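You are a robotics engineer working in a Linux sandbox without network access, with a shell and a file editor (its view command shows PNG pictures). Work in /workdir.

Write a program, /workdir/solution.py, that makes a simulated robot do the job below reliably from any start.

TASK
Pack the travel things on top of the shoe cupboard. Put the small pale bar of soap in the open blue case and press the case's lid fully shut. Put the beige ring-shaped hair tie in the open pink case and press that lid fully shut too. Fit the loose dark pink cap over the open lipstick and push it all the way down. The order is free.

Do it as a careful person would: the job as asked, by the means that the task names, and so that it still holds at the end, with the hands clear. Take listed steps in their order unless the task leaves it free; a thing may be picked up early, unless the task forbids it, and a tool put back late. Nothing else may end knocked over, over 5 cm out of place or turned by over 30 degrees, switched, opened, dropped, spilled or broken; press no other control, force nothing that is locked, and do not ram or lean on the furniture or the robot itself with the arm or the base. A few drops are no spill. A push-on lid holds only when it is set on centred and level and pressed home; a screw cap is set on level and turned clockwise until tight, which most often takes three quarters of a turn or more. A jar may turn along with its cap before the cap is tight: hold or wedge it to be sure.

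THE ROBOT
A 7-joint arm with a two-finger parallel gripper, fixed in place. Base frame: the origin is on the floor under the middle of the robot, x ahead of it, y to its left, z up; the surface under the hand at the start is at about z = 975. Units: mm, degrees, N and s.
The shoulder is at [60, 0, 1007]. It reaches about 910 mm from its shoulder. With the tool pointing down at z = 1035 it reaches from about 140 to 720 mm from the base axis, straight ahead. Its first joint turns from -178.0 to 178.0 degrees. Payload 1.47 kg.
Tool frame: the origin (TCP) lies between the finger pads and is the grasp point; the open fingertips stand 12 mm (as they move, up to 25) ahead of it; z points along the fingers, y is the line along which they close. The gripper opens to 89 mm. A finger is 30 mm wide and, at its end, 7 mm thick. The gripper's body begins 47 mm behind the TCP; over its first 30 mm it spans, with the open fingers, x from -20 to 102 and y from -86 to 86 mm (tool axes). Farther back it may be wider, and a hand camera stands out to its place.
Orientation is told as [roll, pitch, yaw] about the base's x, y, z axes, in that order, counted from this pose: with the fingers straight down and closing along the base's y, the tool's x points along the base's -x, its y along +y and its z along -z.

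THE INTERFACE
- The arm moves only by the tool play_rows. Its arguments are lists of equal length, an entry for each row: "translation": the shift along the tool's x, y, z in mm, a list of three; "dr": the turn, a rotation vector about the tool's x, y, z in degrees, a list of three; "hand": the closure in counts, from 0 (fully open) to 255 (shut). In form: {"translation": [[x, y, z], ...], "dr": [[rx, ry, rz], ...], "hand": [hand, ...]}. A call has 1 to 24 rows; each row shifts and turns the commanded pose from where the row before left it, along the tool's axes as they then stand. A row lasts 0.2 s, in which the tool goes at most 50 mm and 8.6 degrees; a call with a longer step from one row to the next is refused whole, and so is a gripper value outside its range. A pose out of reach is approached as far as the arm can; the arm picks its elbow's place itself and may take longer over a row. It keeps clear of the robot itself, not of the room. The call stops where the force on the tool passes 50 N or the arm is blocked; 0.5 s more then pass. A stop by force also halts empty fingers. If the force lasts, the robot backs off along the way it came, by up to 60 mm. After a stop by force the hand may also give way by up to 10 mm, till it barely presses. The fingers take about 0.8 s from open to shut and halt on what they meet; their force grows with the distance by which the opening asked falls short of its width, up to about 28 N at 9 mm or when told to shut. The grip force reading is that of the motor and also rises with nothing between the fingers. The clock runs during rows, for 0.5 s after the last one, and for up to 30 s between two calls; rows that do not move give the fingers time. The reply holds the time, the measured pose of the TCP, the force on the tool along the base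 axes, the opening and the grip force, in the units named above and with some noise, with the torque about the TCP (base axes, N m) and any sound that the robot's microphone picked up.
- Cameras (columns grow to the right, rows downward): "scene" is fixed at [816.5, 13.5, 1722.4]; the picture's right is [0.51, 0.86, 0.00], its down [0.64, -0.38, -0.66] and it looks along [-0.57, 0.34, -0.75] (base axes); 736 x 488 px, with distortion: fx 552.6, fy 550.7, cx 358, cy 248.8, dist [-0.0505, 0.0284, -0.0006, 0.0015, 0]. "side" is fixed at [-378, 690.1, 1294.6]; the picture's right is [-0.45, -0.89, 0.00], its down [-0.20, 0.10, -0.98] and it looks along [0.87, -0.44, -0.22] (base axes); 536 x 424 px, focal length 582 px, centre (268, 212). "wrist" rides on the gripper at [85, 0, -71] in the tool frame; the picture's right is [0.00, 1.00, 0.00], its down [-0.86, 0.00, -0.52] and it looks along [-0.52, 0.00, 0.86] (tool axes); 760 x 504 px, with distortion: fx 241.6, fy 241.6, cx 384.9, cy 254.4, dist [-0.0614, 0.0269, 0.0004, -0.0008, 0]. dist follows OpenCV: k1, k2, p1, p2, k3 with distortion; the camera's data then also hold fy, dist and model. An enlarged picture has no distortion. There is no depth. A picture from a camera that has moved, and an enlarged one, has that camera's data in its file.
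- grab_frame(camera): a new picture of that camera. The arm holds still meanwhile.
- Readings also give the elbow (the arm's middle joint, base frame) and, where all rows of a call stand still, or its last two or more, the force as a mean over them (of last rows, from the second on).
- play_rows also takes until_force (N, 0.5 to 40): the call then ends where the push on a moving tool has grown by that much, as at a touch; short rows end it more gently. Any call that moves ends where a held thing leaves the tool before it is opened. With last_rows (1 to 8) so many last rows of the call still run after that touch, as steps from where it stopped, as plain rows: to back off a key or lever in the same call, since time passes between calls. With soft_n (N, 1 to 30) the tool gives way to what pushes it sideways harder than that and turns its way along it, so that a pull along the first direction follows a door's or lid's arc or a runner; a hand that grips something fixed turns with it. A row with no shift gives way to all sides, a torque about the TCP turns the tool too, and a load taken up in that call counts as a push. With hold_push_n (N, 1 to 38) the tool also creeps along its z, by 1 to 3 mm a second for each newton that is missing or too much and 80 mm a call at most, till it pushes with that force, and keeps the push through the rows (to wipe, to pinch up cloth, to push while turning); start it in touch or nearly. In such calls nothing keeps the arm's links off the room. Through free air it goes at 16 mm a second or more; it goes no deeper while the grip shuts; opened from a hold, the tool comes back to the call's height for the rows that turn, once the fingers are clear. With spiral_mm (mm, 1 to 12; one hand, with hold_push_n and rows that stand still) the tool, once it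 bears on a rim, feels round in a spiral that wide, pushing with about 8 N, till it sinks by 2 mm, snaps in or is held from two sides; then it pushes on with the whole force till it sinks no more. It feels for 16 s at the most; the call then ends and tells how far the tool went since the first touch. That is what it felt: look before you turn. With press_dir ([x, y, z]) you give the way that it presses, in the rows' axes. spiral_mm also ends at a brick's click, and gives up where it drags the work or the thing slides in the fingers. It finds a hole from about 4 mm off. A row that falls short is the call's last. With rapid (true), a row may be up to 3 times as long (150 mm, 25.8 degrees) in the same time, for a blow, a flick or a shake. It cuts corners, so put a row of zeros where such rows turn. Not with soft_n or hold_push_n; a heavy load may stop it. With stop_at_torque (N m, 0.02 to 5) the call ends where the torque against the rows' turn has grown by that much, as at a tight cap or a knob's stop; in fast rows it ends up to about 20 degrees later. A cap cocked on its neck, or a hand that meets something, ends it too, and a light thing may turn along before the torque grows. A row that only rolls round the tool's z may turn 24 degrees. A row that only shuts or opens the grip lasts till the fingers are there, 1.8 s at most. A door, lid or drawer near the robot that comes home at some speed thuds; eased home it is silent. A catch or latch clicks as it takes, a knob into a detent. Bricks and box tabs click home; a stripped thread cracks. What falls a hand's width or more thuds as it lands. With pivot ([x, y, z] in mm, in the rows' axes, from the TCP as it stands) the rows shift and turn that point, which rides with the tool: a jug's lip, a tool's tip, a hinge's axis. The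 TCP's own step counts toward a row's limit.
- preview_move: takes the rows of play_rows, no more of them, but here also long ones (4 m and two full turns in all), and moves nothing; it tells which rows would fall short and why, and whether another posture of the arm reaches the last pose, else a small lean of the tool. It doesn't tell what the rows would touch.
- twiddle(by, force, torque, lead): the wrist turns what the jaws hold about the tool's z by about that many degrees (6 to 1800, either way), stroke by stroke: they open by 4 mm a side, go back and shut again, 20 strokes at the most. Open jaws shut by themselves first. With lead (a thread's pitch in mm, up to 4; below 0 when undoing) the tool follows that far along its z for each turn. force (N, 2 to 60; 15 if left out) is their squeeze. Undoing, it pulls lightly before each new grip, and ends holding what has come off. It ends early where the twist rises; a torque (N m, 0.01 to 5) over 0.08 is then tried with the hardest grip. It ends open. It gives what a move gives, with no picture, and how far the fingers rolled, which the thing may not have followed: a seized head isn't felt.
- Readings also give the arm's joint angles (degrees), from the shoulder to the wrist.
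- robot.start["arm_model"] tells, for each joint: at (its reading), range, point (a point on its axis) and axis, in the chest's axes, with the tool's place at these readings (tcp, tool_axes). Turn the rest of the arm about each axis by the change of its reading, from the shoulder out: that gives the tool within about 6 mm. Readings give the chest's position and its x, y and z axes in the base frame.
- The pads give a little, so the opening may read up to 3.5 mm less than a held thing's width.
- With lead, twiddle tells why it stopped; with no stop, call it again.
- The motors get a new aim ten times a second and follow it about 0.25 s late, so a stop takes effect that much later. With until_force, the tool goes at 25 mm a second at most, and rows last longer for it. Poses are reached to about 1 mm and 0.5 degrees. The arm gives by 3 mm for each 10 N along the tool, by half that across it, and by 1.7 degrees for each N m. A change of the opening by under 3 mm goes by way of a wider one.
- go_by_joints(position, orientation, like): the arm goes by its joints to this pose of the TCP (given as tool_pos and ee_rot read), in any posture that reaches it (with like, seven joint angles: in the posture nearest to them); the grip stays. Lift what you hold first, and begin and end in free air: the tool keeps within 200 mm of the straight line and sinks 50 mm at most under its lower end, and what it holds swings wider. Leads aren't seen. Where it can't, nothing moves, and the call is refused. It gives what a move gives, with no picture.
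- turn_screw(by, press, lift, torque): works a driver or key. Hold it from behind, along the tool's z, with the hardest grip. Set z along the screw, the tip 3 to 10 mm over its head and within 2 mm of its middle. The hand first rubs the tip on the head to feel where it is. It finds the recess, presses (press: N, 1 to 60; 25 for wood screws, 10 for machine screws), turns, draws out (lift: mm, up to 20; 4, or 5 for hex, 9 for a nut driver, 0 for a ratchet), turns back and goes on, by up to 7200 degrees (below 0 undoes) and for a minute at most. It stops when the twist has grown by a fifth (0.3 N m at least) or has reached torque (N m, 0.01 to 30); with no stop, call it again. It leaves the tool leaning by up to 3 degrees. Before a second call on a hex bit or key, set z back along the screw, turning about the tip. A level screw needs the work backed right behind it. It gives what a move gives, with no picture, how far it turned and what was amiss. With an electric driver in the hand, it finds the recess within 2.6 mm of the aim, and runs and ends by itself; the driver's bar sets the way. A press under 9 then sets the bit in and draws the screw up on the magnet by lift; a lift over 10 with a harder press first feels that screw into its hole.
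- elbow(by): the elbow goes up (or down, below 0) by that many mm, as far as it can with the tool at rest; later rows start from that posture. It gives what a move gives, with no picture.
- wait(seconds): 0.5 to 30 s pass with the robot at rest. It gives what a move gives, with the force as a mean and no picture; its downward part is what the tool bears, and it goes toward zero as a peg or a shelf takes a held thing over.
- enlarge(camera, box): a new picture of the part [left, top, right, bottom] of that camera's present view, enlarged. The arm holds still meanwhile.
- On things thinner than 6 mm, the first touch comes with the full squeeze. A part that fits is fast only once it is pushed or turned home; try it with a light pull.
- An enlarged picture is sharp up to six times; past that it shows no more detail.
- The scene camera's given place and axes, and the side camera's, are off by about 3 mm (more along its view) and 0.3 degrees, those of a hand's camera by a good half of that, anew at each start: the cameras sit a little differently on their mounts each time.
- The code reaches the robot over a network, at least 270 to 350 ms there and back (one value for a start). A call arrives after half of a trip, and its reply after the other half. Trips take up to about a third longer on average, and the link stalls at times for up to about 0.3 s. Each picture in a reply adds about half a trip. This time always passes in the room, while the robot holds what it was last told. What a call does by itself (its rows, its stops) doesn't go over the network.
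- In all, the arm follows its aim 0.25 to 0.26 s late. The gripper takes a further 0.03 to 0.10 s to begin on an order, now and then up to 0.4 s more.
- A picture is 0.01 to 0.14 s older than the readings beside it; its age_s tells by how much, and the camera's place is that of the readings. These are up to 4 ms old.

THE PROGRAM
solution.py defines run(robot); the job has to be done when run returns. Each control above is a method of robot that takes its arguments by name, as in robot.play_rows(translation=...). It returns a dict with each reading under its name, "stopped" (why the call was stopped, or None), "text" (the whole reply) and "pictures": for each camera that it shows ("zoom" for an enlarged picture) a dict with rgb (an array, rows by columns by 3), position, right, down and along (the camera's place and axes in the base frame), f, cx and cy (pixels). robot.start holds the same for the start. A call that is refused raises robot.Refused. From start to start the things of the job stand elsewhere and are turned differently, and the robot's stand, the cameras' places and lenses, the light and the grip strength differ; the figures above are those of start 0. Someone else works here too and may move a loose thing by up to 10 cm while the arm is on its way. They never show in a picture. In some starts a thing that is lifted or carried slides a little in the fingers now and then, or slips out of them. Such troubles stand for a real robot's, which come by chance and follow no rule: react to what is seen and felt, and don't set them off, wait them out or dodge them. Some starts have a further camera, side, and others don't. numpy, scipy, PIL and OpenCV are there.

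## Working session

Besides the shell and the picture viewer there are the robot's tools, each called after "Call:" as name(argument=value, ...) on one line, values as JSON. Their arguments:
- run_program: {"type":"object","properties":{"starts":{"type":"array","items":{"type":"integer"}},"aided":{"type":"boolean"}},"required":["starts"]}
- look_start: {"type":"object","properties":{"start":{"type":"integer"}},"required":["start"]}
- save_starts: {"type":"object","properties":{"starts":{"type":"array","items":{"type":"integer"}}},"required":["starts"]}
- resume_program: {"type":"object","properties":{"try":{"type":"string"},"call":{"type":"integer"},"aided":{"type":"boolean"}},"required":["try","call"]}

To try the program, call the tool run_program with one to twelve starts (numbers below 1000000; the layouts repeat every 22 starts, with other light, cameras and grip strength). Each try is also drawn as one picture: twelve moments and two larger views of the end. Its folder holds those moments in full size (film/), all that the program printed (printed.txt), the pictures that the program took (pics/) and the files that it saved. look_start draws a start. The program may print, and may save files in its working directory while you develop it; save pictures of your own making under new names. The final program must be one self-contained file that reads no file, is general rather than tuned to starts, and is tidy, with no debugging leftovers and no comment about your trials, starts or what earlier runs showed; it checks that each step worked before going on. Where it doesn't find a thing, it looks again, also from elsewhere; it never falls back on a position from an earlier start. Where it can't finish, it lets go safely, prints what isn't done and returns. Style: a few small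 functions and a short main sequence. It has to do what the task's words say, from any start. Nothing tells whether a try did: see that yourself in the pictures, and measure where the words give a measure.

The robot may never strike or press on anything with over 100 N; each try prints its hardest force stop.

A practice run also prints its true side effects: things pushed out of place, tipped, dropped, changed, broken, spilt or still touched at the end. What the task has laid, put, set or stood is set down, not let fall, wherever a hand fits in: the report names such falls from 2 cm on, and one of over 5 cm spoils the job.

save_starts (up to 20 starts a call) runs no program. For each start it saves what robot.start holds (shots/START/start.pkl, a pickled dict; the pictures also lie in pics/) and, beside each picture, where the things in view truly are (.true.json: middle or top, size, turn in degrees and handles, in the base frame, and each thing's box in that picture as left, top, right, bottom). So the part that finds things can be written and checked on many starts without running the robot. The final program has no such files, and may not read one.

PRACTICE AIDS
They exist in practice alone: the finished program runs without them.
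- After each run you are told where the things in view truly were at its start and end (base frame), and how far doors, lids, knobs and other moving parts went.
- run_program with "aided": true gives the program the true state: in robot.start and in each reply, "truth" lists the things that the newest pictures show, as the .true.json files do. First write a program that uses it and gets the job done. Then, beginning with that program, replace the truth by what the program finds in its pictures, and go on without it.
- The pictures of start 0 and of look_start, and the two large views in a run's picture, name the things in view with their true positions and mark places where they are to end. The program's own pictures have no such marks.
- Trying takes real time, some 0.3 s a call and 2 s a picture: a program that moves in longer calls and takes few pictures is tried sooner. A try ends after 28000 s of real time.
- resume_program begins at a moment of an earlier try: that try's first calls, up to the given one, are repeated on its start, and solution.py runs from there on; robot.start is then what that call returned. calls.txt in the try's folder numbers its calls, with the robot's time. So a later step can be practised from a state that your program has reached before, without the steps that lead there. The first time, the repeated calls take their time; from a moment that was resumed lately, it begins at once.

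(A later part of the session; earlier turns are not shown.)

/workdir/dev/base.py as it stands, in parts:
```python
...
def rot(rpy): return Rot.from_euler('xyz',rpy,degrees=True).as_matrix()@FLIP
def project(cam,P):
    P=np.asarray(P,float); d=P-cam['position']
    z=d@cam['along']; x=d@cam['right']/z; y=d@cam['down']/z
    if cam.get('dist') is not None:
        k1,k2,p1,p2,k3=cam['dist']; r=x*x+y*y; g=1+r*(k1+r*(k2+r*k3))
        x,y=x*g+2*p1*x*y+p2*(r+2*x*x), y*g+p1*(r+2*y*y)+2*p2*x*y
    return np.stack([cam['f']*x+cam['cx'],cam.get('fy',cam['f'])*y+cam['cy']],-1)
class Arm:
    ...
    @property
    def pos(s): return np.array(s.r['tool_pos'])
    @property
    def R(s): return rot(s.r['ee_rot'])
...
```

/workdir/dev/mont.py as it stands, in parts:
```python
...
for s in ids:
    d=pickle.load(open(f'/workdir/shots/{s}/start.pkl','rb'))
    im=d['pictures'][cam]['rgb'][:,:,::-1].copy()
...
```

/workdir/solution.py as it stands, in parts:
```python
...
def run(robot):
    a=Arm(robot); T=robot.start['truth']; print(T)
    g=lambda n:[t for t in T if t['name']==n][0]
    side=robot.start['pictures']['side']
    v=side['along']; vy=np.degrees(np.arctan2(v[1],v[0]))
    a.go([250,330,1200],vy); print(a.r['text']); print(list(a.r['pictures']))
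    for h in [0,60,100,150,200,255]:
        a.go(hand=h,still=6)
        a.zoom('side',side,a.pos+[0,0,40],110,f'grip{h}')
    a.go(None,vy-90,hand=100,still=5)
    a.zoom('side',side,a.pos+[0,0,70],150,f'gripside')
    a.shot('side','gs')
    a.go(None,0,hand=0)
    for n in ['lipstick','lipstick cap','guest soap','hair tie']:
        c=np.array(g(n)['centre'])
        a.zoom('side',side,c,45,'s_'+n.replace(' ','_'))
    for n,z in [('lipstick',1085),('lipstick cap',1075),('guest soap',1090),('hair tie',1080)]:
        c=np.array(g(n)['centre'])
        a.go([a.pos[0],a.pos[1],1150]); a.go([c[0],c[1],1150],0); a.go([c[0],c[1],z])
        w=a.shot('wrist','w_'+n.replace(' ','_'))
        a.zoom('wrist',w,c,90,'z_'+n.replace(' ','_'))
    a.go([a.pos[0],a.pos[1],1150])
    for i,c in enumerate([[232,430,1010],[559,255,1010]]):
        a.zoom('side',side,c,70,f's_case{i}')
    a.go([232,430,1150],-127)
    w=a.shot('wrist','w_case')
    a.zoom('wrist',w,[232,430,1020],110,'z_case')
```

View /workdir/dev/t1.png

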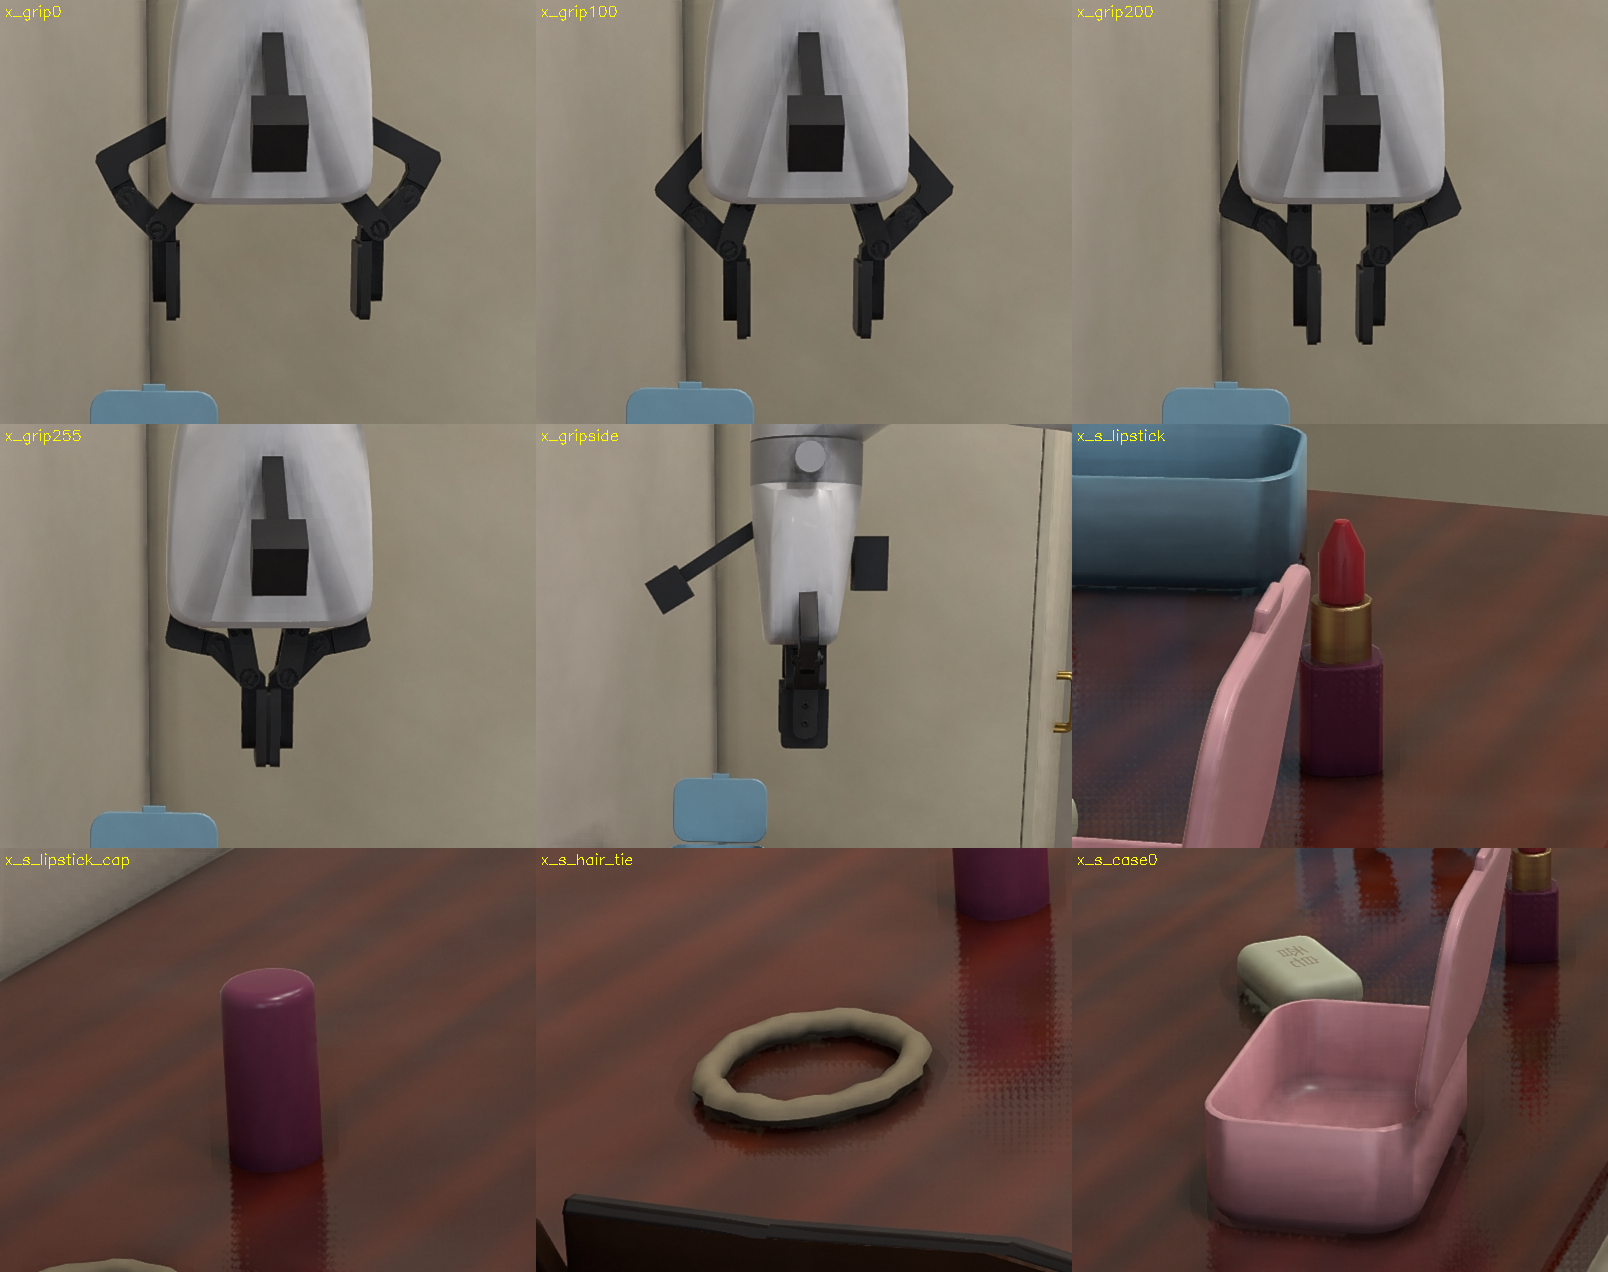

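View /workdir/dev/t2.png

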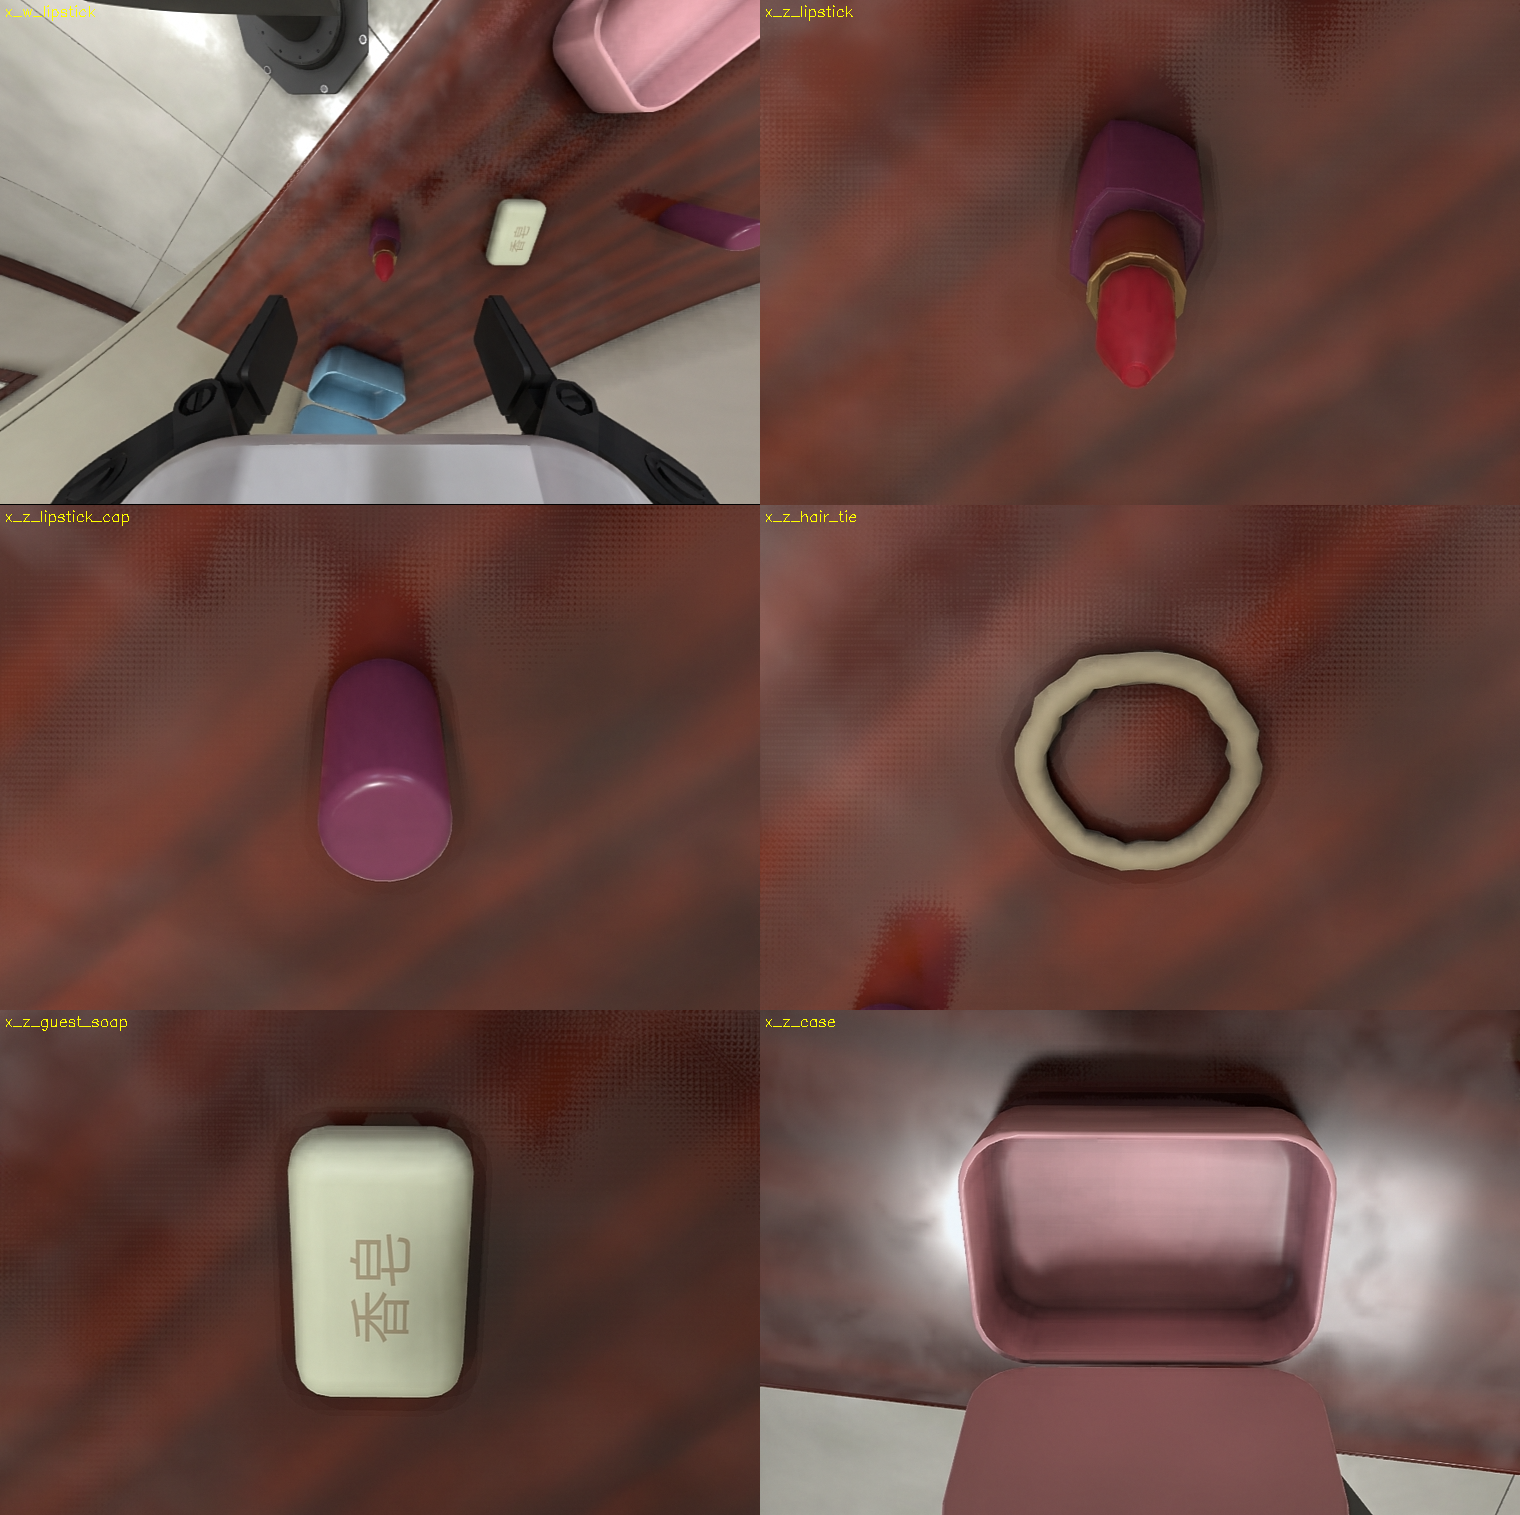

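```bash
cd /workdir; cat > dev/ortho.py <<'E'
import sys; sys.path.insert(0,'/workdir/dev')
from base import *
def ortho(cam,o,u,v,ur,vr,s=4,grid=10):
    U,V=np.meshgrid(np.arange(ur[0],ur[1],1/s),np.arange(vr[0],vr[1],1/s))
    P=np.array(o)+U[...,None]*np.array(u)+V[...,None]*np.array(v)
    px=project(cam,P).astype(np.float32)
    im=cv2.remap(cam['rgb'][:,:,::-1].copy(),px[...,0],px[...,1],cv2.INTER_CUBIC)
    im=np.clip(255*(im/255.)**0.7,0,255).astype(np.uint8)
    ov=im.copy()
    for a in range(int(np.ceil(ur[0]/grid))*grid,int(ur[1]),grid):
        x=int((a-ur[0])*s); cv2.line(ov,(x,0),(x,im.shape[0]),(255,255,0),1); cv2.putText(im,str(a),(x-8,10),0,0.3,(0,255,255),1)
    for a in range(int(np.ceil(vr[0]/grid))*grid,int(vr[1]),grid):
        y=int((a-vr[0])*s); cv2.line(ov,(0,y),(im.shape[1],y),(255,255,0),1); cv2.putText(im,str(a),(0,y+3),0,0.3,(0,255,255),1)
    return cv2.addWeighted(im,0.75,ov,0.25,0)
if __name__=='__main__':
    L=lambda n:pickle.load(open(f'/workdir/runs/003_start0/{n}.pkl','rb'))
    ims=[]
    for n in ['grip0','grip100','grip200','grip255']:
        c,r=L(n); R=rot(r['ee_rot']); ims.append(ortho(c,r['tool_pos'],-R[:,1],R[:,2],(-100,100),(-150,40)))
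    c,r=L('gripside'); R=rot(r['ee_rot']); g=ortho(c,r['tool_pos'],-R[:,0],R[:,2],(-120,80),(-200,40))
    ls=[]
    for n,p in [('s_lipstick',[372,286,975]),('s_lipstick_cap',[356,520,975])]:
        c,r=L(n); ls.append(ortho(c,p,c['right'],[0,0,-1],(-16.66,16.66),(-72,8),12,5)[:960,:400])
    cv2.imwrite('/workdir/dev/t1.png',np.vstack([np.hstack(ims[:2]),np.hstack(ims[2:])]))
    cv2.imwrite('/workdir/dev/t2.png',np.hstack([g]+ls))
E
python3 dev/ortho.py
```

```text
Traceback (most recent call last):
  File "/workdir/dev/ortho.py", line 19, in <module>
    c,r=L(n); R=rot(r['ee_rot']); ims.append(ortho(c,r['tool_pos'],-R[:,1],R[:,2],(-100,100),(-150,40)))
                    ~^^^^^^^^^^
KeyError: 'ee_rot'
```

View /workdir/dev/t1.png

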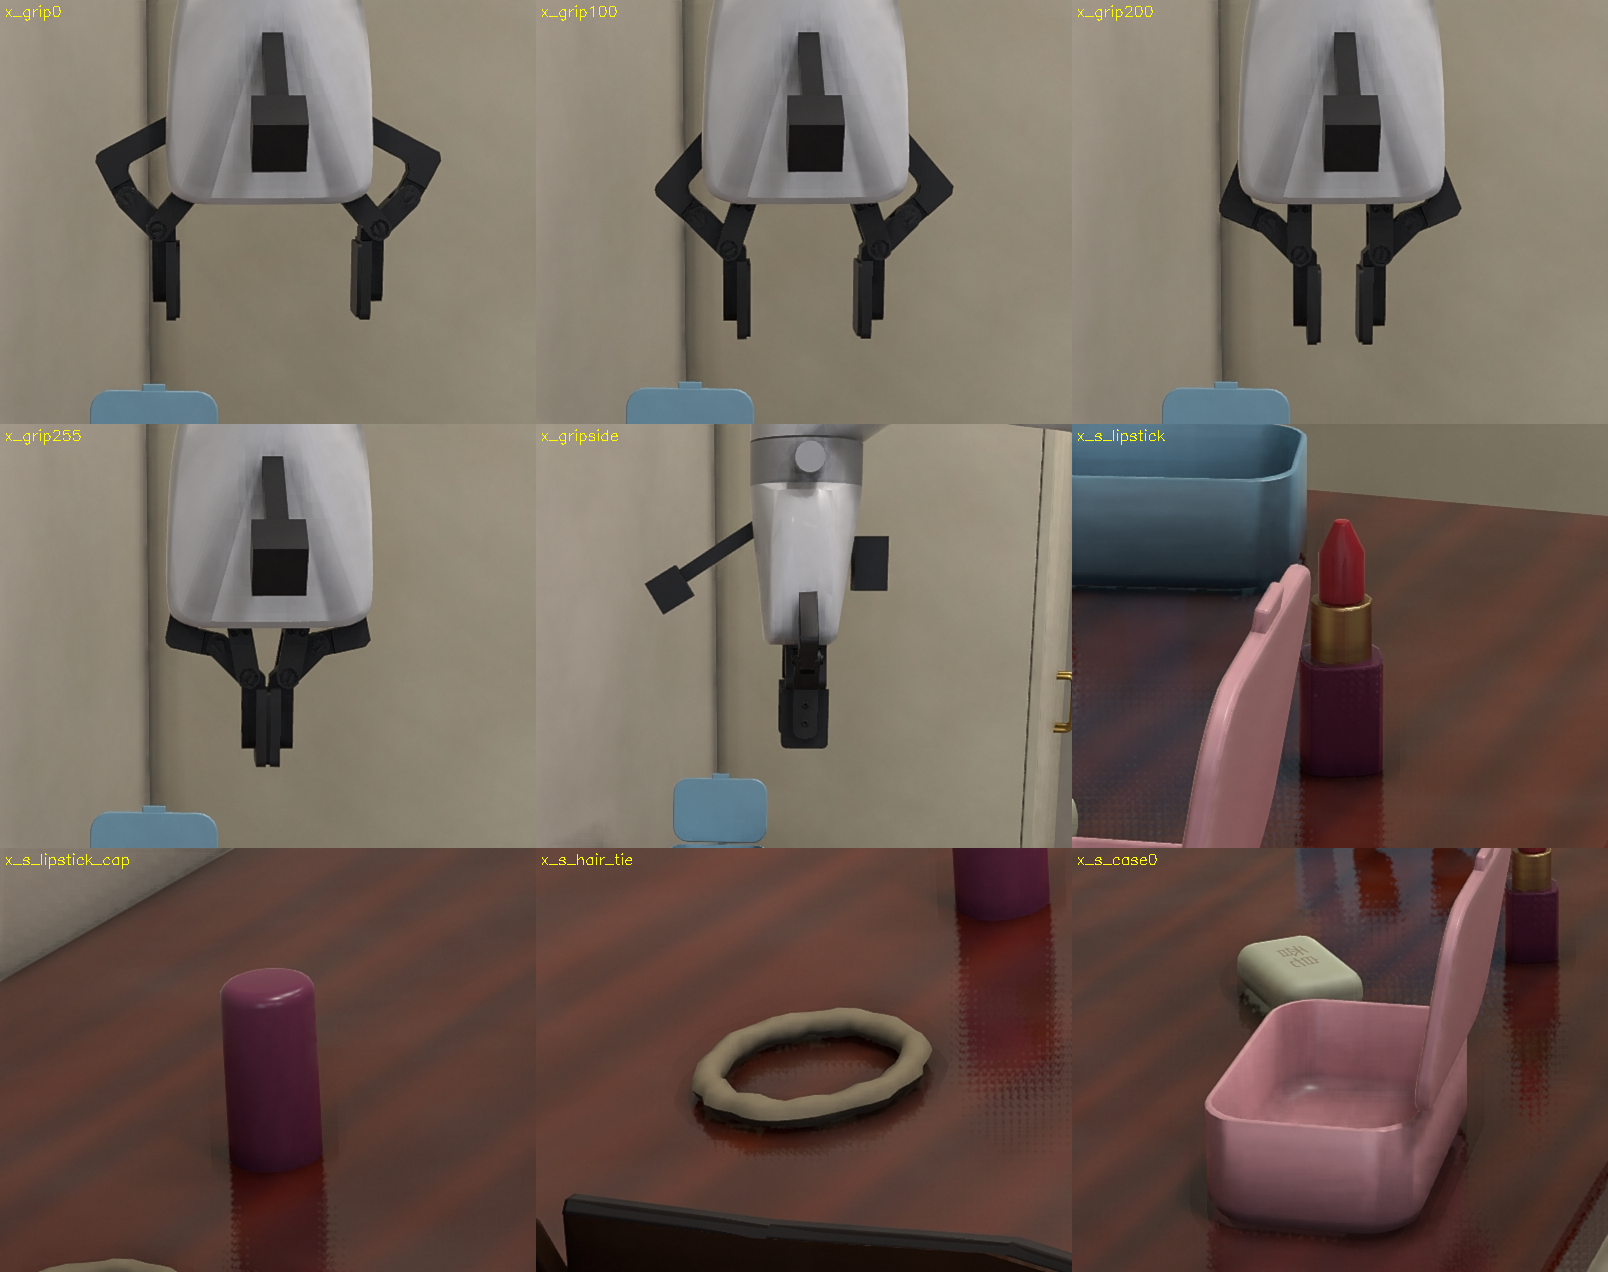

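View /workdir/dev/t2.png

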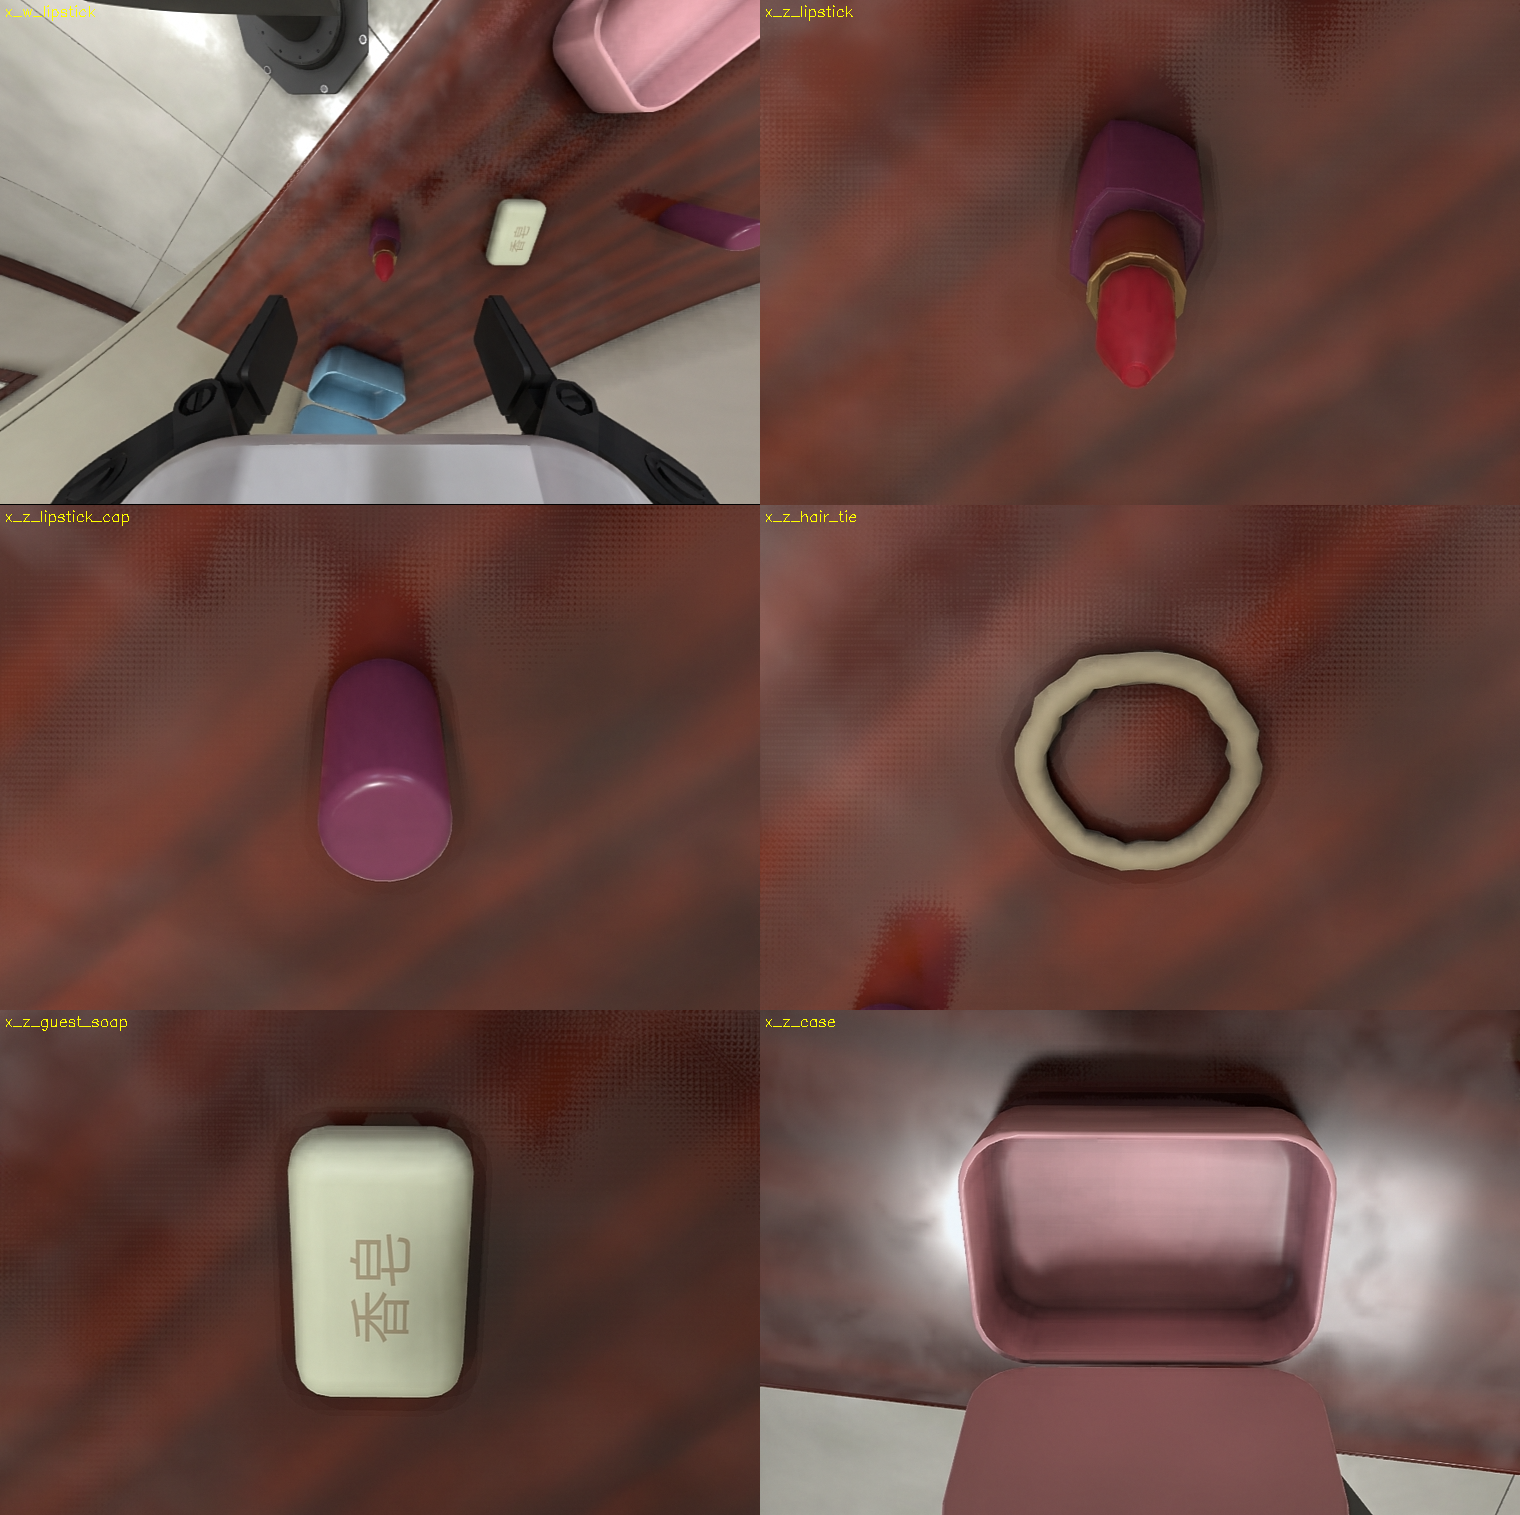

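```bash
cd /workdir; python3 - <<'E'
import re
s=open('dev/ortho.py').read()
s=s.replace("c,r=L(n); R=rot(r['ee_rot'])","c,r=L(n); print(r.keys()); r=dict(ee_rot=[-.1,0,-26.8],tool_pos=[250,330.1,1201.4 if n=='grip0' else 1200.3]); R=rot(r['ee_rot'])")
s=s.replace("c,r=L('gripside');","c,r=L('gripside'); r=dict(ee_rot=[-.2,.4,-116.9],tool_pos=[250.8,330.3,1199.5]);")
open('dev/ortho.py','w').write(s)
E
python3 dev/ortho.py && python3 -c "
import cv2,numpy as np
a=cv2.imread('/workdir/dev/t1.png');b=cv2.imread('/workdir/dev/t2.png');print(a.shape,b.shape)
cv2.imwrite('/workdir/dev/t1.png',np.vstack([a[:760],b[:,:1600]]))"
```

```text
dict_keys(['stopped', 'text', '2.44 times; it has an f, cx and cy of its own', 'truth'])
dict_keys(['stopped', 'text', '2.44 times; it has an f, cx and cy of its own', 'truth'])
dict_keys(['stopped', 'text', '2.44 times; it has an f, cx and cy of its own', 'truth'])
dict_keys(['stopped', 'text', '2.44 times; it has an f, cx and cy of its own', 'truth'])
(1520, 1600, 3) (960, 1600, 3)
```

View /workdir/dev/t1.png

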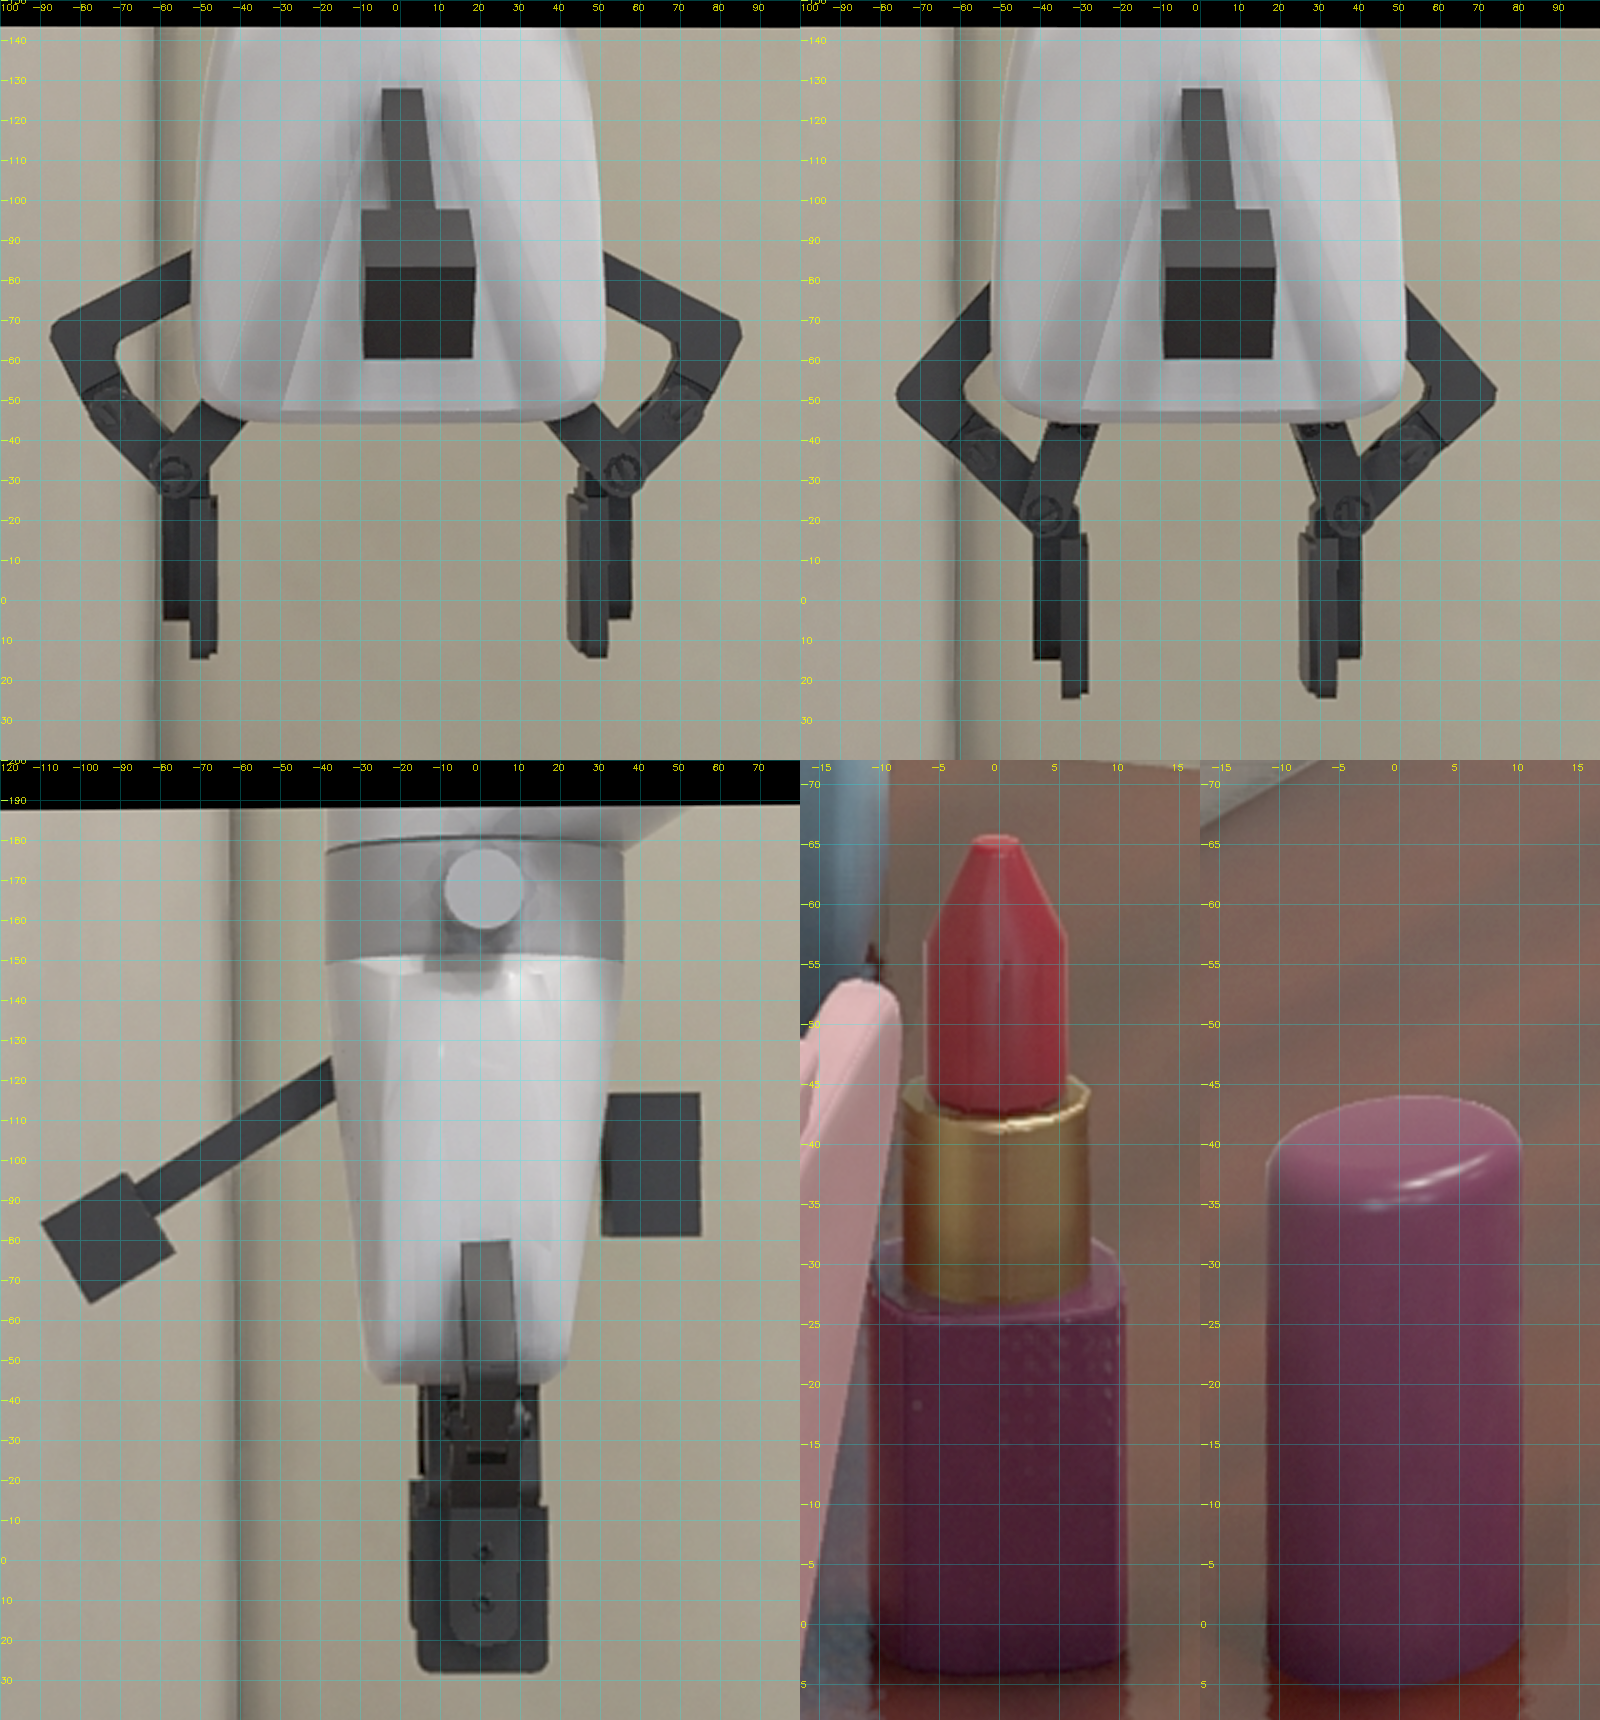

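```bash
cd /workdir; cat > dev/lay.py <<'E'
import sys,json; sys.path.insert(0,'/workdir/dev')
from ortho import *
def truth(s):
    T={}
    for cam in ['scene','wrist','side']:
        for ss in [s,s+22]:
            try: t=json.load(open(f'/workdir/shots/{ss}/pics/000_{cam}.true.json'))['things']
            except: continue
            for x in t:
                if 'top' in x: continue
                T[(x['name'],tuple(x['centre']))]=x
    return list(T.values())
if __name__=='__main__':
    ims=[]
    u=np.array([1,1,0])/2**.5; v=np.array([1,-1,0])/2**.5
    for s in range(22):
        d=pickle.load(open(f'/workdir/shots/{s}/start.pkl','rb'))
        im=ortho(d['pictures']['scene'],[0,0,975],v,-u,(-400,500),(-850,-330),0.52,100)
        cv2.putText(im,str(s),(25,35),0,0.8,(0,255,255),2); ims.append(im)
        o=[]
        for x in sorted(truth(s),key=lambda x:x['name']):
            c=np.array(x['centre']); 
            if 'lid' in x['name'] or 'canvas' in x['name']: continue
            o.append(f"{x['name'].split()[-1]} u{c@u:.0f} v{c@v:.0f} r{np.hypot(c[0]-60,c[1]):.0f}")
        print(s,' | '.join(o))
    while len(ims)%4: ims.append(ims[0]*0)
    cv2.imwrite('/workdir/dev/t1.png',np.vstack([np.hstack(ims[i:i+4]) for i in range(0,len(ims),4)]))
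E
python3 dev/lay.py
```

```text
0 soap u536 v-13 r497 | tie u610 v-206 r620 | lipstick u465 v61 r423 | cap u619 v-116 r598 | case u468 v-140 r463 | case u576 v215 r560
1 soap u634 v163 r603 | tie u561 v109 r523 | lipstick u507 v121 r471 | case u477 v-27 r440 | case u498 v267 r508
2 soap u550 v290 r565 | tie u518 v94 r479 | shoe u546 v-280 r598 | lipstick u457 v12 r416 | cap u606 v-11 r566 | case u387 v-32 r352 | case u420 v272 r442
3 soap u672 v39 r630 | tie u499 v-108 r480 | shoe u608 v-280 r651 | lipstick u470 v-31 r433 | cap u668 v-10 r627 | case u554 v69 r512 | case u554 v69 r513 | case u496 v248 r498
4 soap u591 v371 r639 | tie u733 v11 r692 | shoe u610 v-272 r648 | lipstick u538 v124 r502 | cap u670 v-1 r629 | case u530 v30 r488 | case u491 v192 r473
5 soap u675 v78 r633 | tie u631 v-74 r600 | lipstick u584 v191 r562 | case u495 v-136 r486 | case u434 v71 r393
6 soap u479 v323 r519 | tie u618 v-74 r587 | shoe u566 v-231 r590 | lipstick u597 v153 r565 | cap u626 v40 r583 | case u509 v147 r478 | case u492 v-14 r453
7 soap u492 v49 r450 | tie u645 v-48 r609 | shoe u515 v-280 r572 | lipstick u684 v124 r646 | cap u576 v-10 r536 | case u427 v-52 r396
8 soap u600 v232 r589 | tie u655 v3 r614 | shoe u560 v-105 r538 | lipstick u486 v40 r443 | cap u620 v166 r591 | case u465 v285 r487 | case u532 v118 r496
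9 soap u421 v86 r381 | soap u421 v86 r382 | tie u647 v-95 r620 | shoe u560 v-313 r628 | lipstick u558 v4 r517 | cap u620 v-42 r584 | case u454 v-109 r438 | case u446 v199 r433
10 soap u639 v205 r619 | tie u699 v-82 r668 | tie u698 v-83 r667 | lipstick u734 v92 r693 | case u488 v201 r473 | case u504 v-168 r507
11 soap u411 v77 r370 | tie u644 v-134 r627 | shoe u518 v-330 r604 | lipstick u519 v3 r478 | cap u578 v-60 r545 | case u436 v215 r429 | case u442 v-103 r425
12 soap u704 v302 r710 | tie u662 v-57 r627 | lipstick u658 v40 r615 | case u501 v49 r459 | case u514 v243 r512
13 soap u677 v197 r653 | tie u668 v35 r626 | shoe u560 v-310 r626 | lipstick u581 v-70 r550 | cap u620 v-40 r584 | case u502 v65 r460 | case u528 v190 r508
14 soap u625 v286 r631 | tie u648 v-74 r616 | lipstick u581 v76 r540 | cap u620 v37 r578 | case u491 v134 r458 | case u457 v-42 r423
15 soap u655 v197 r631 | tie u698 v80 r657 | shoe u555 v-281 r606 | lipstick u519 v-124 r505 | cap u615 v-10 r575 | case u500 v21 r458 | case u513 v142 r481
16 soap u560 v-4 r520 | tie u573 v-125 r557 | shoe u560 v-286 r613 | lipstick u622 v52 r580 | cap u620 v-15 r581 | case u453 v-82 r429 | case u429 v252 r439
17 soap u651 v132 r615 | tie u522 v-78 r494 | lipstick u417 v181 r400 | cap u620 v62 r578 | case u573 v264 r575 | case u488 v17 r446
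18 soap u432 v265 r449 | tie u559 v-72 r529 | lipstick u656 v-72 r624 | case u499 v135 r465 | case u627 v223 r612
19 soap u536 v141 r503 | tie u492 v216 r482 | lipstick u594 v16 r552 | case u398 v194 r387
20 soap u568 v124 r532 | tie u654 v-114 r631 | shoe u560 v-281 r611 | lipstick u441 v137 r410 | cap u620 v-11 r580 | case u429 v51 r386 | case u532 v-128 r519
21 soap u556 v352 r600 | tie u628 v308 r643 | shoe u560 v-105 r538 | lipstick u619 v11 r577 | cap u620 v166 r591 | case u443 v81 r402 | case u452 v364 r521
```

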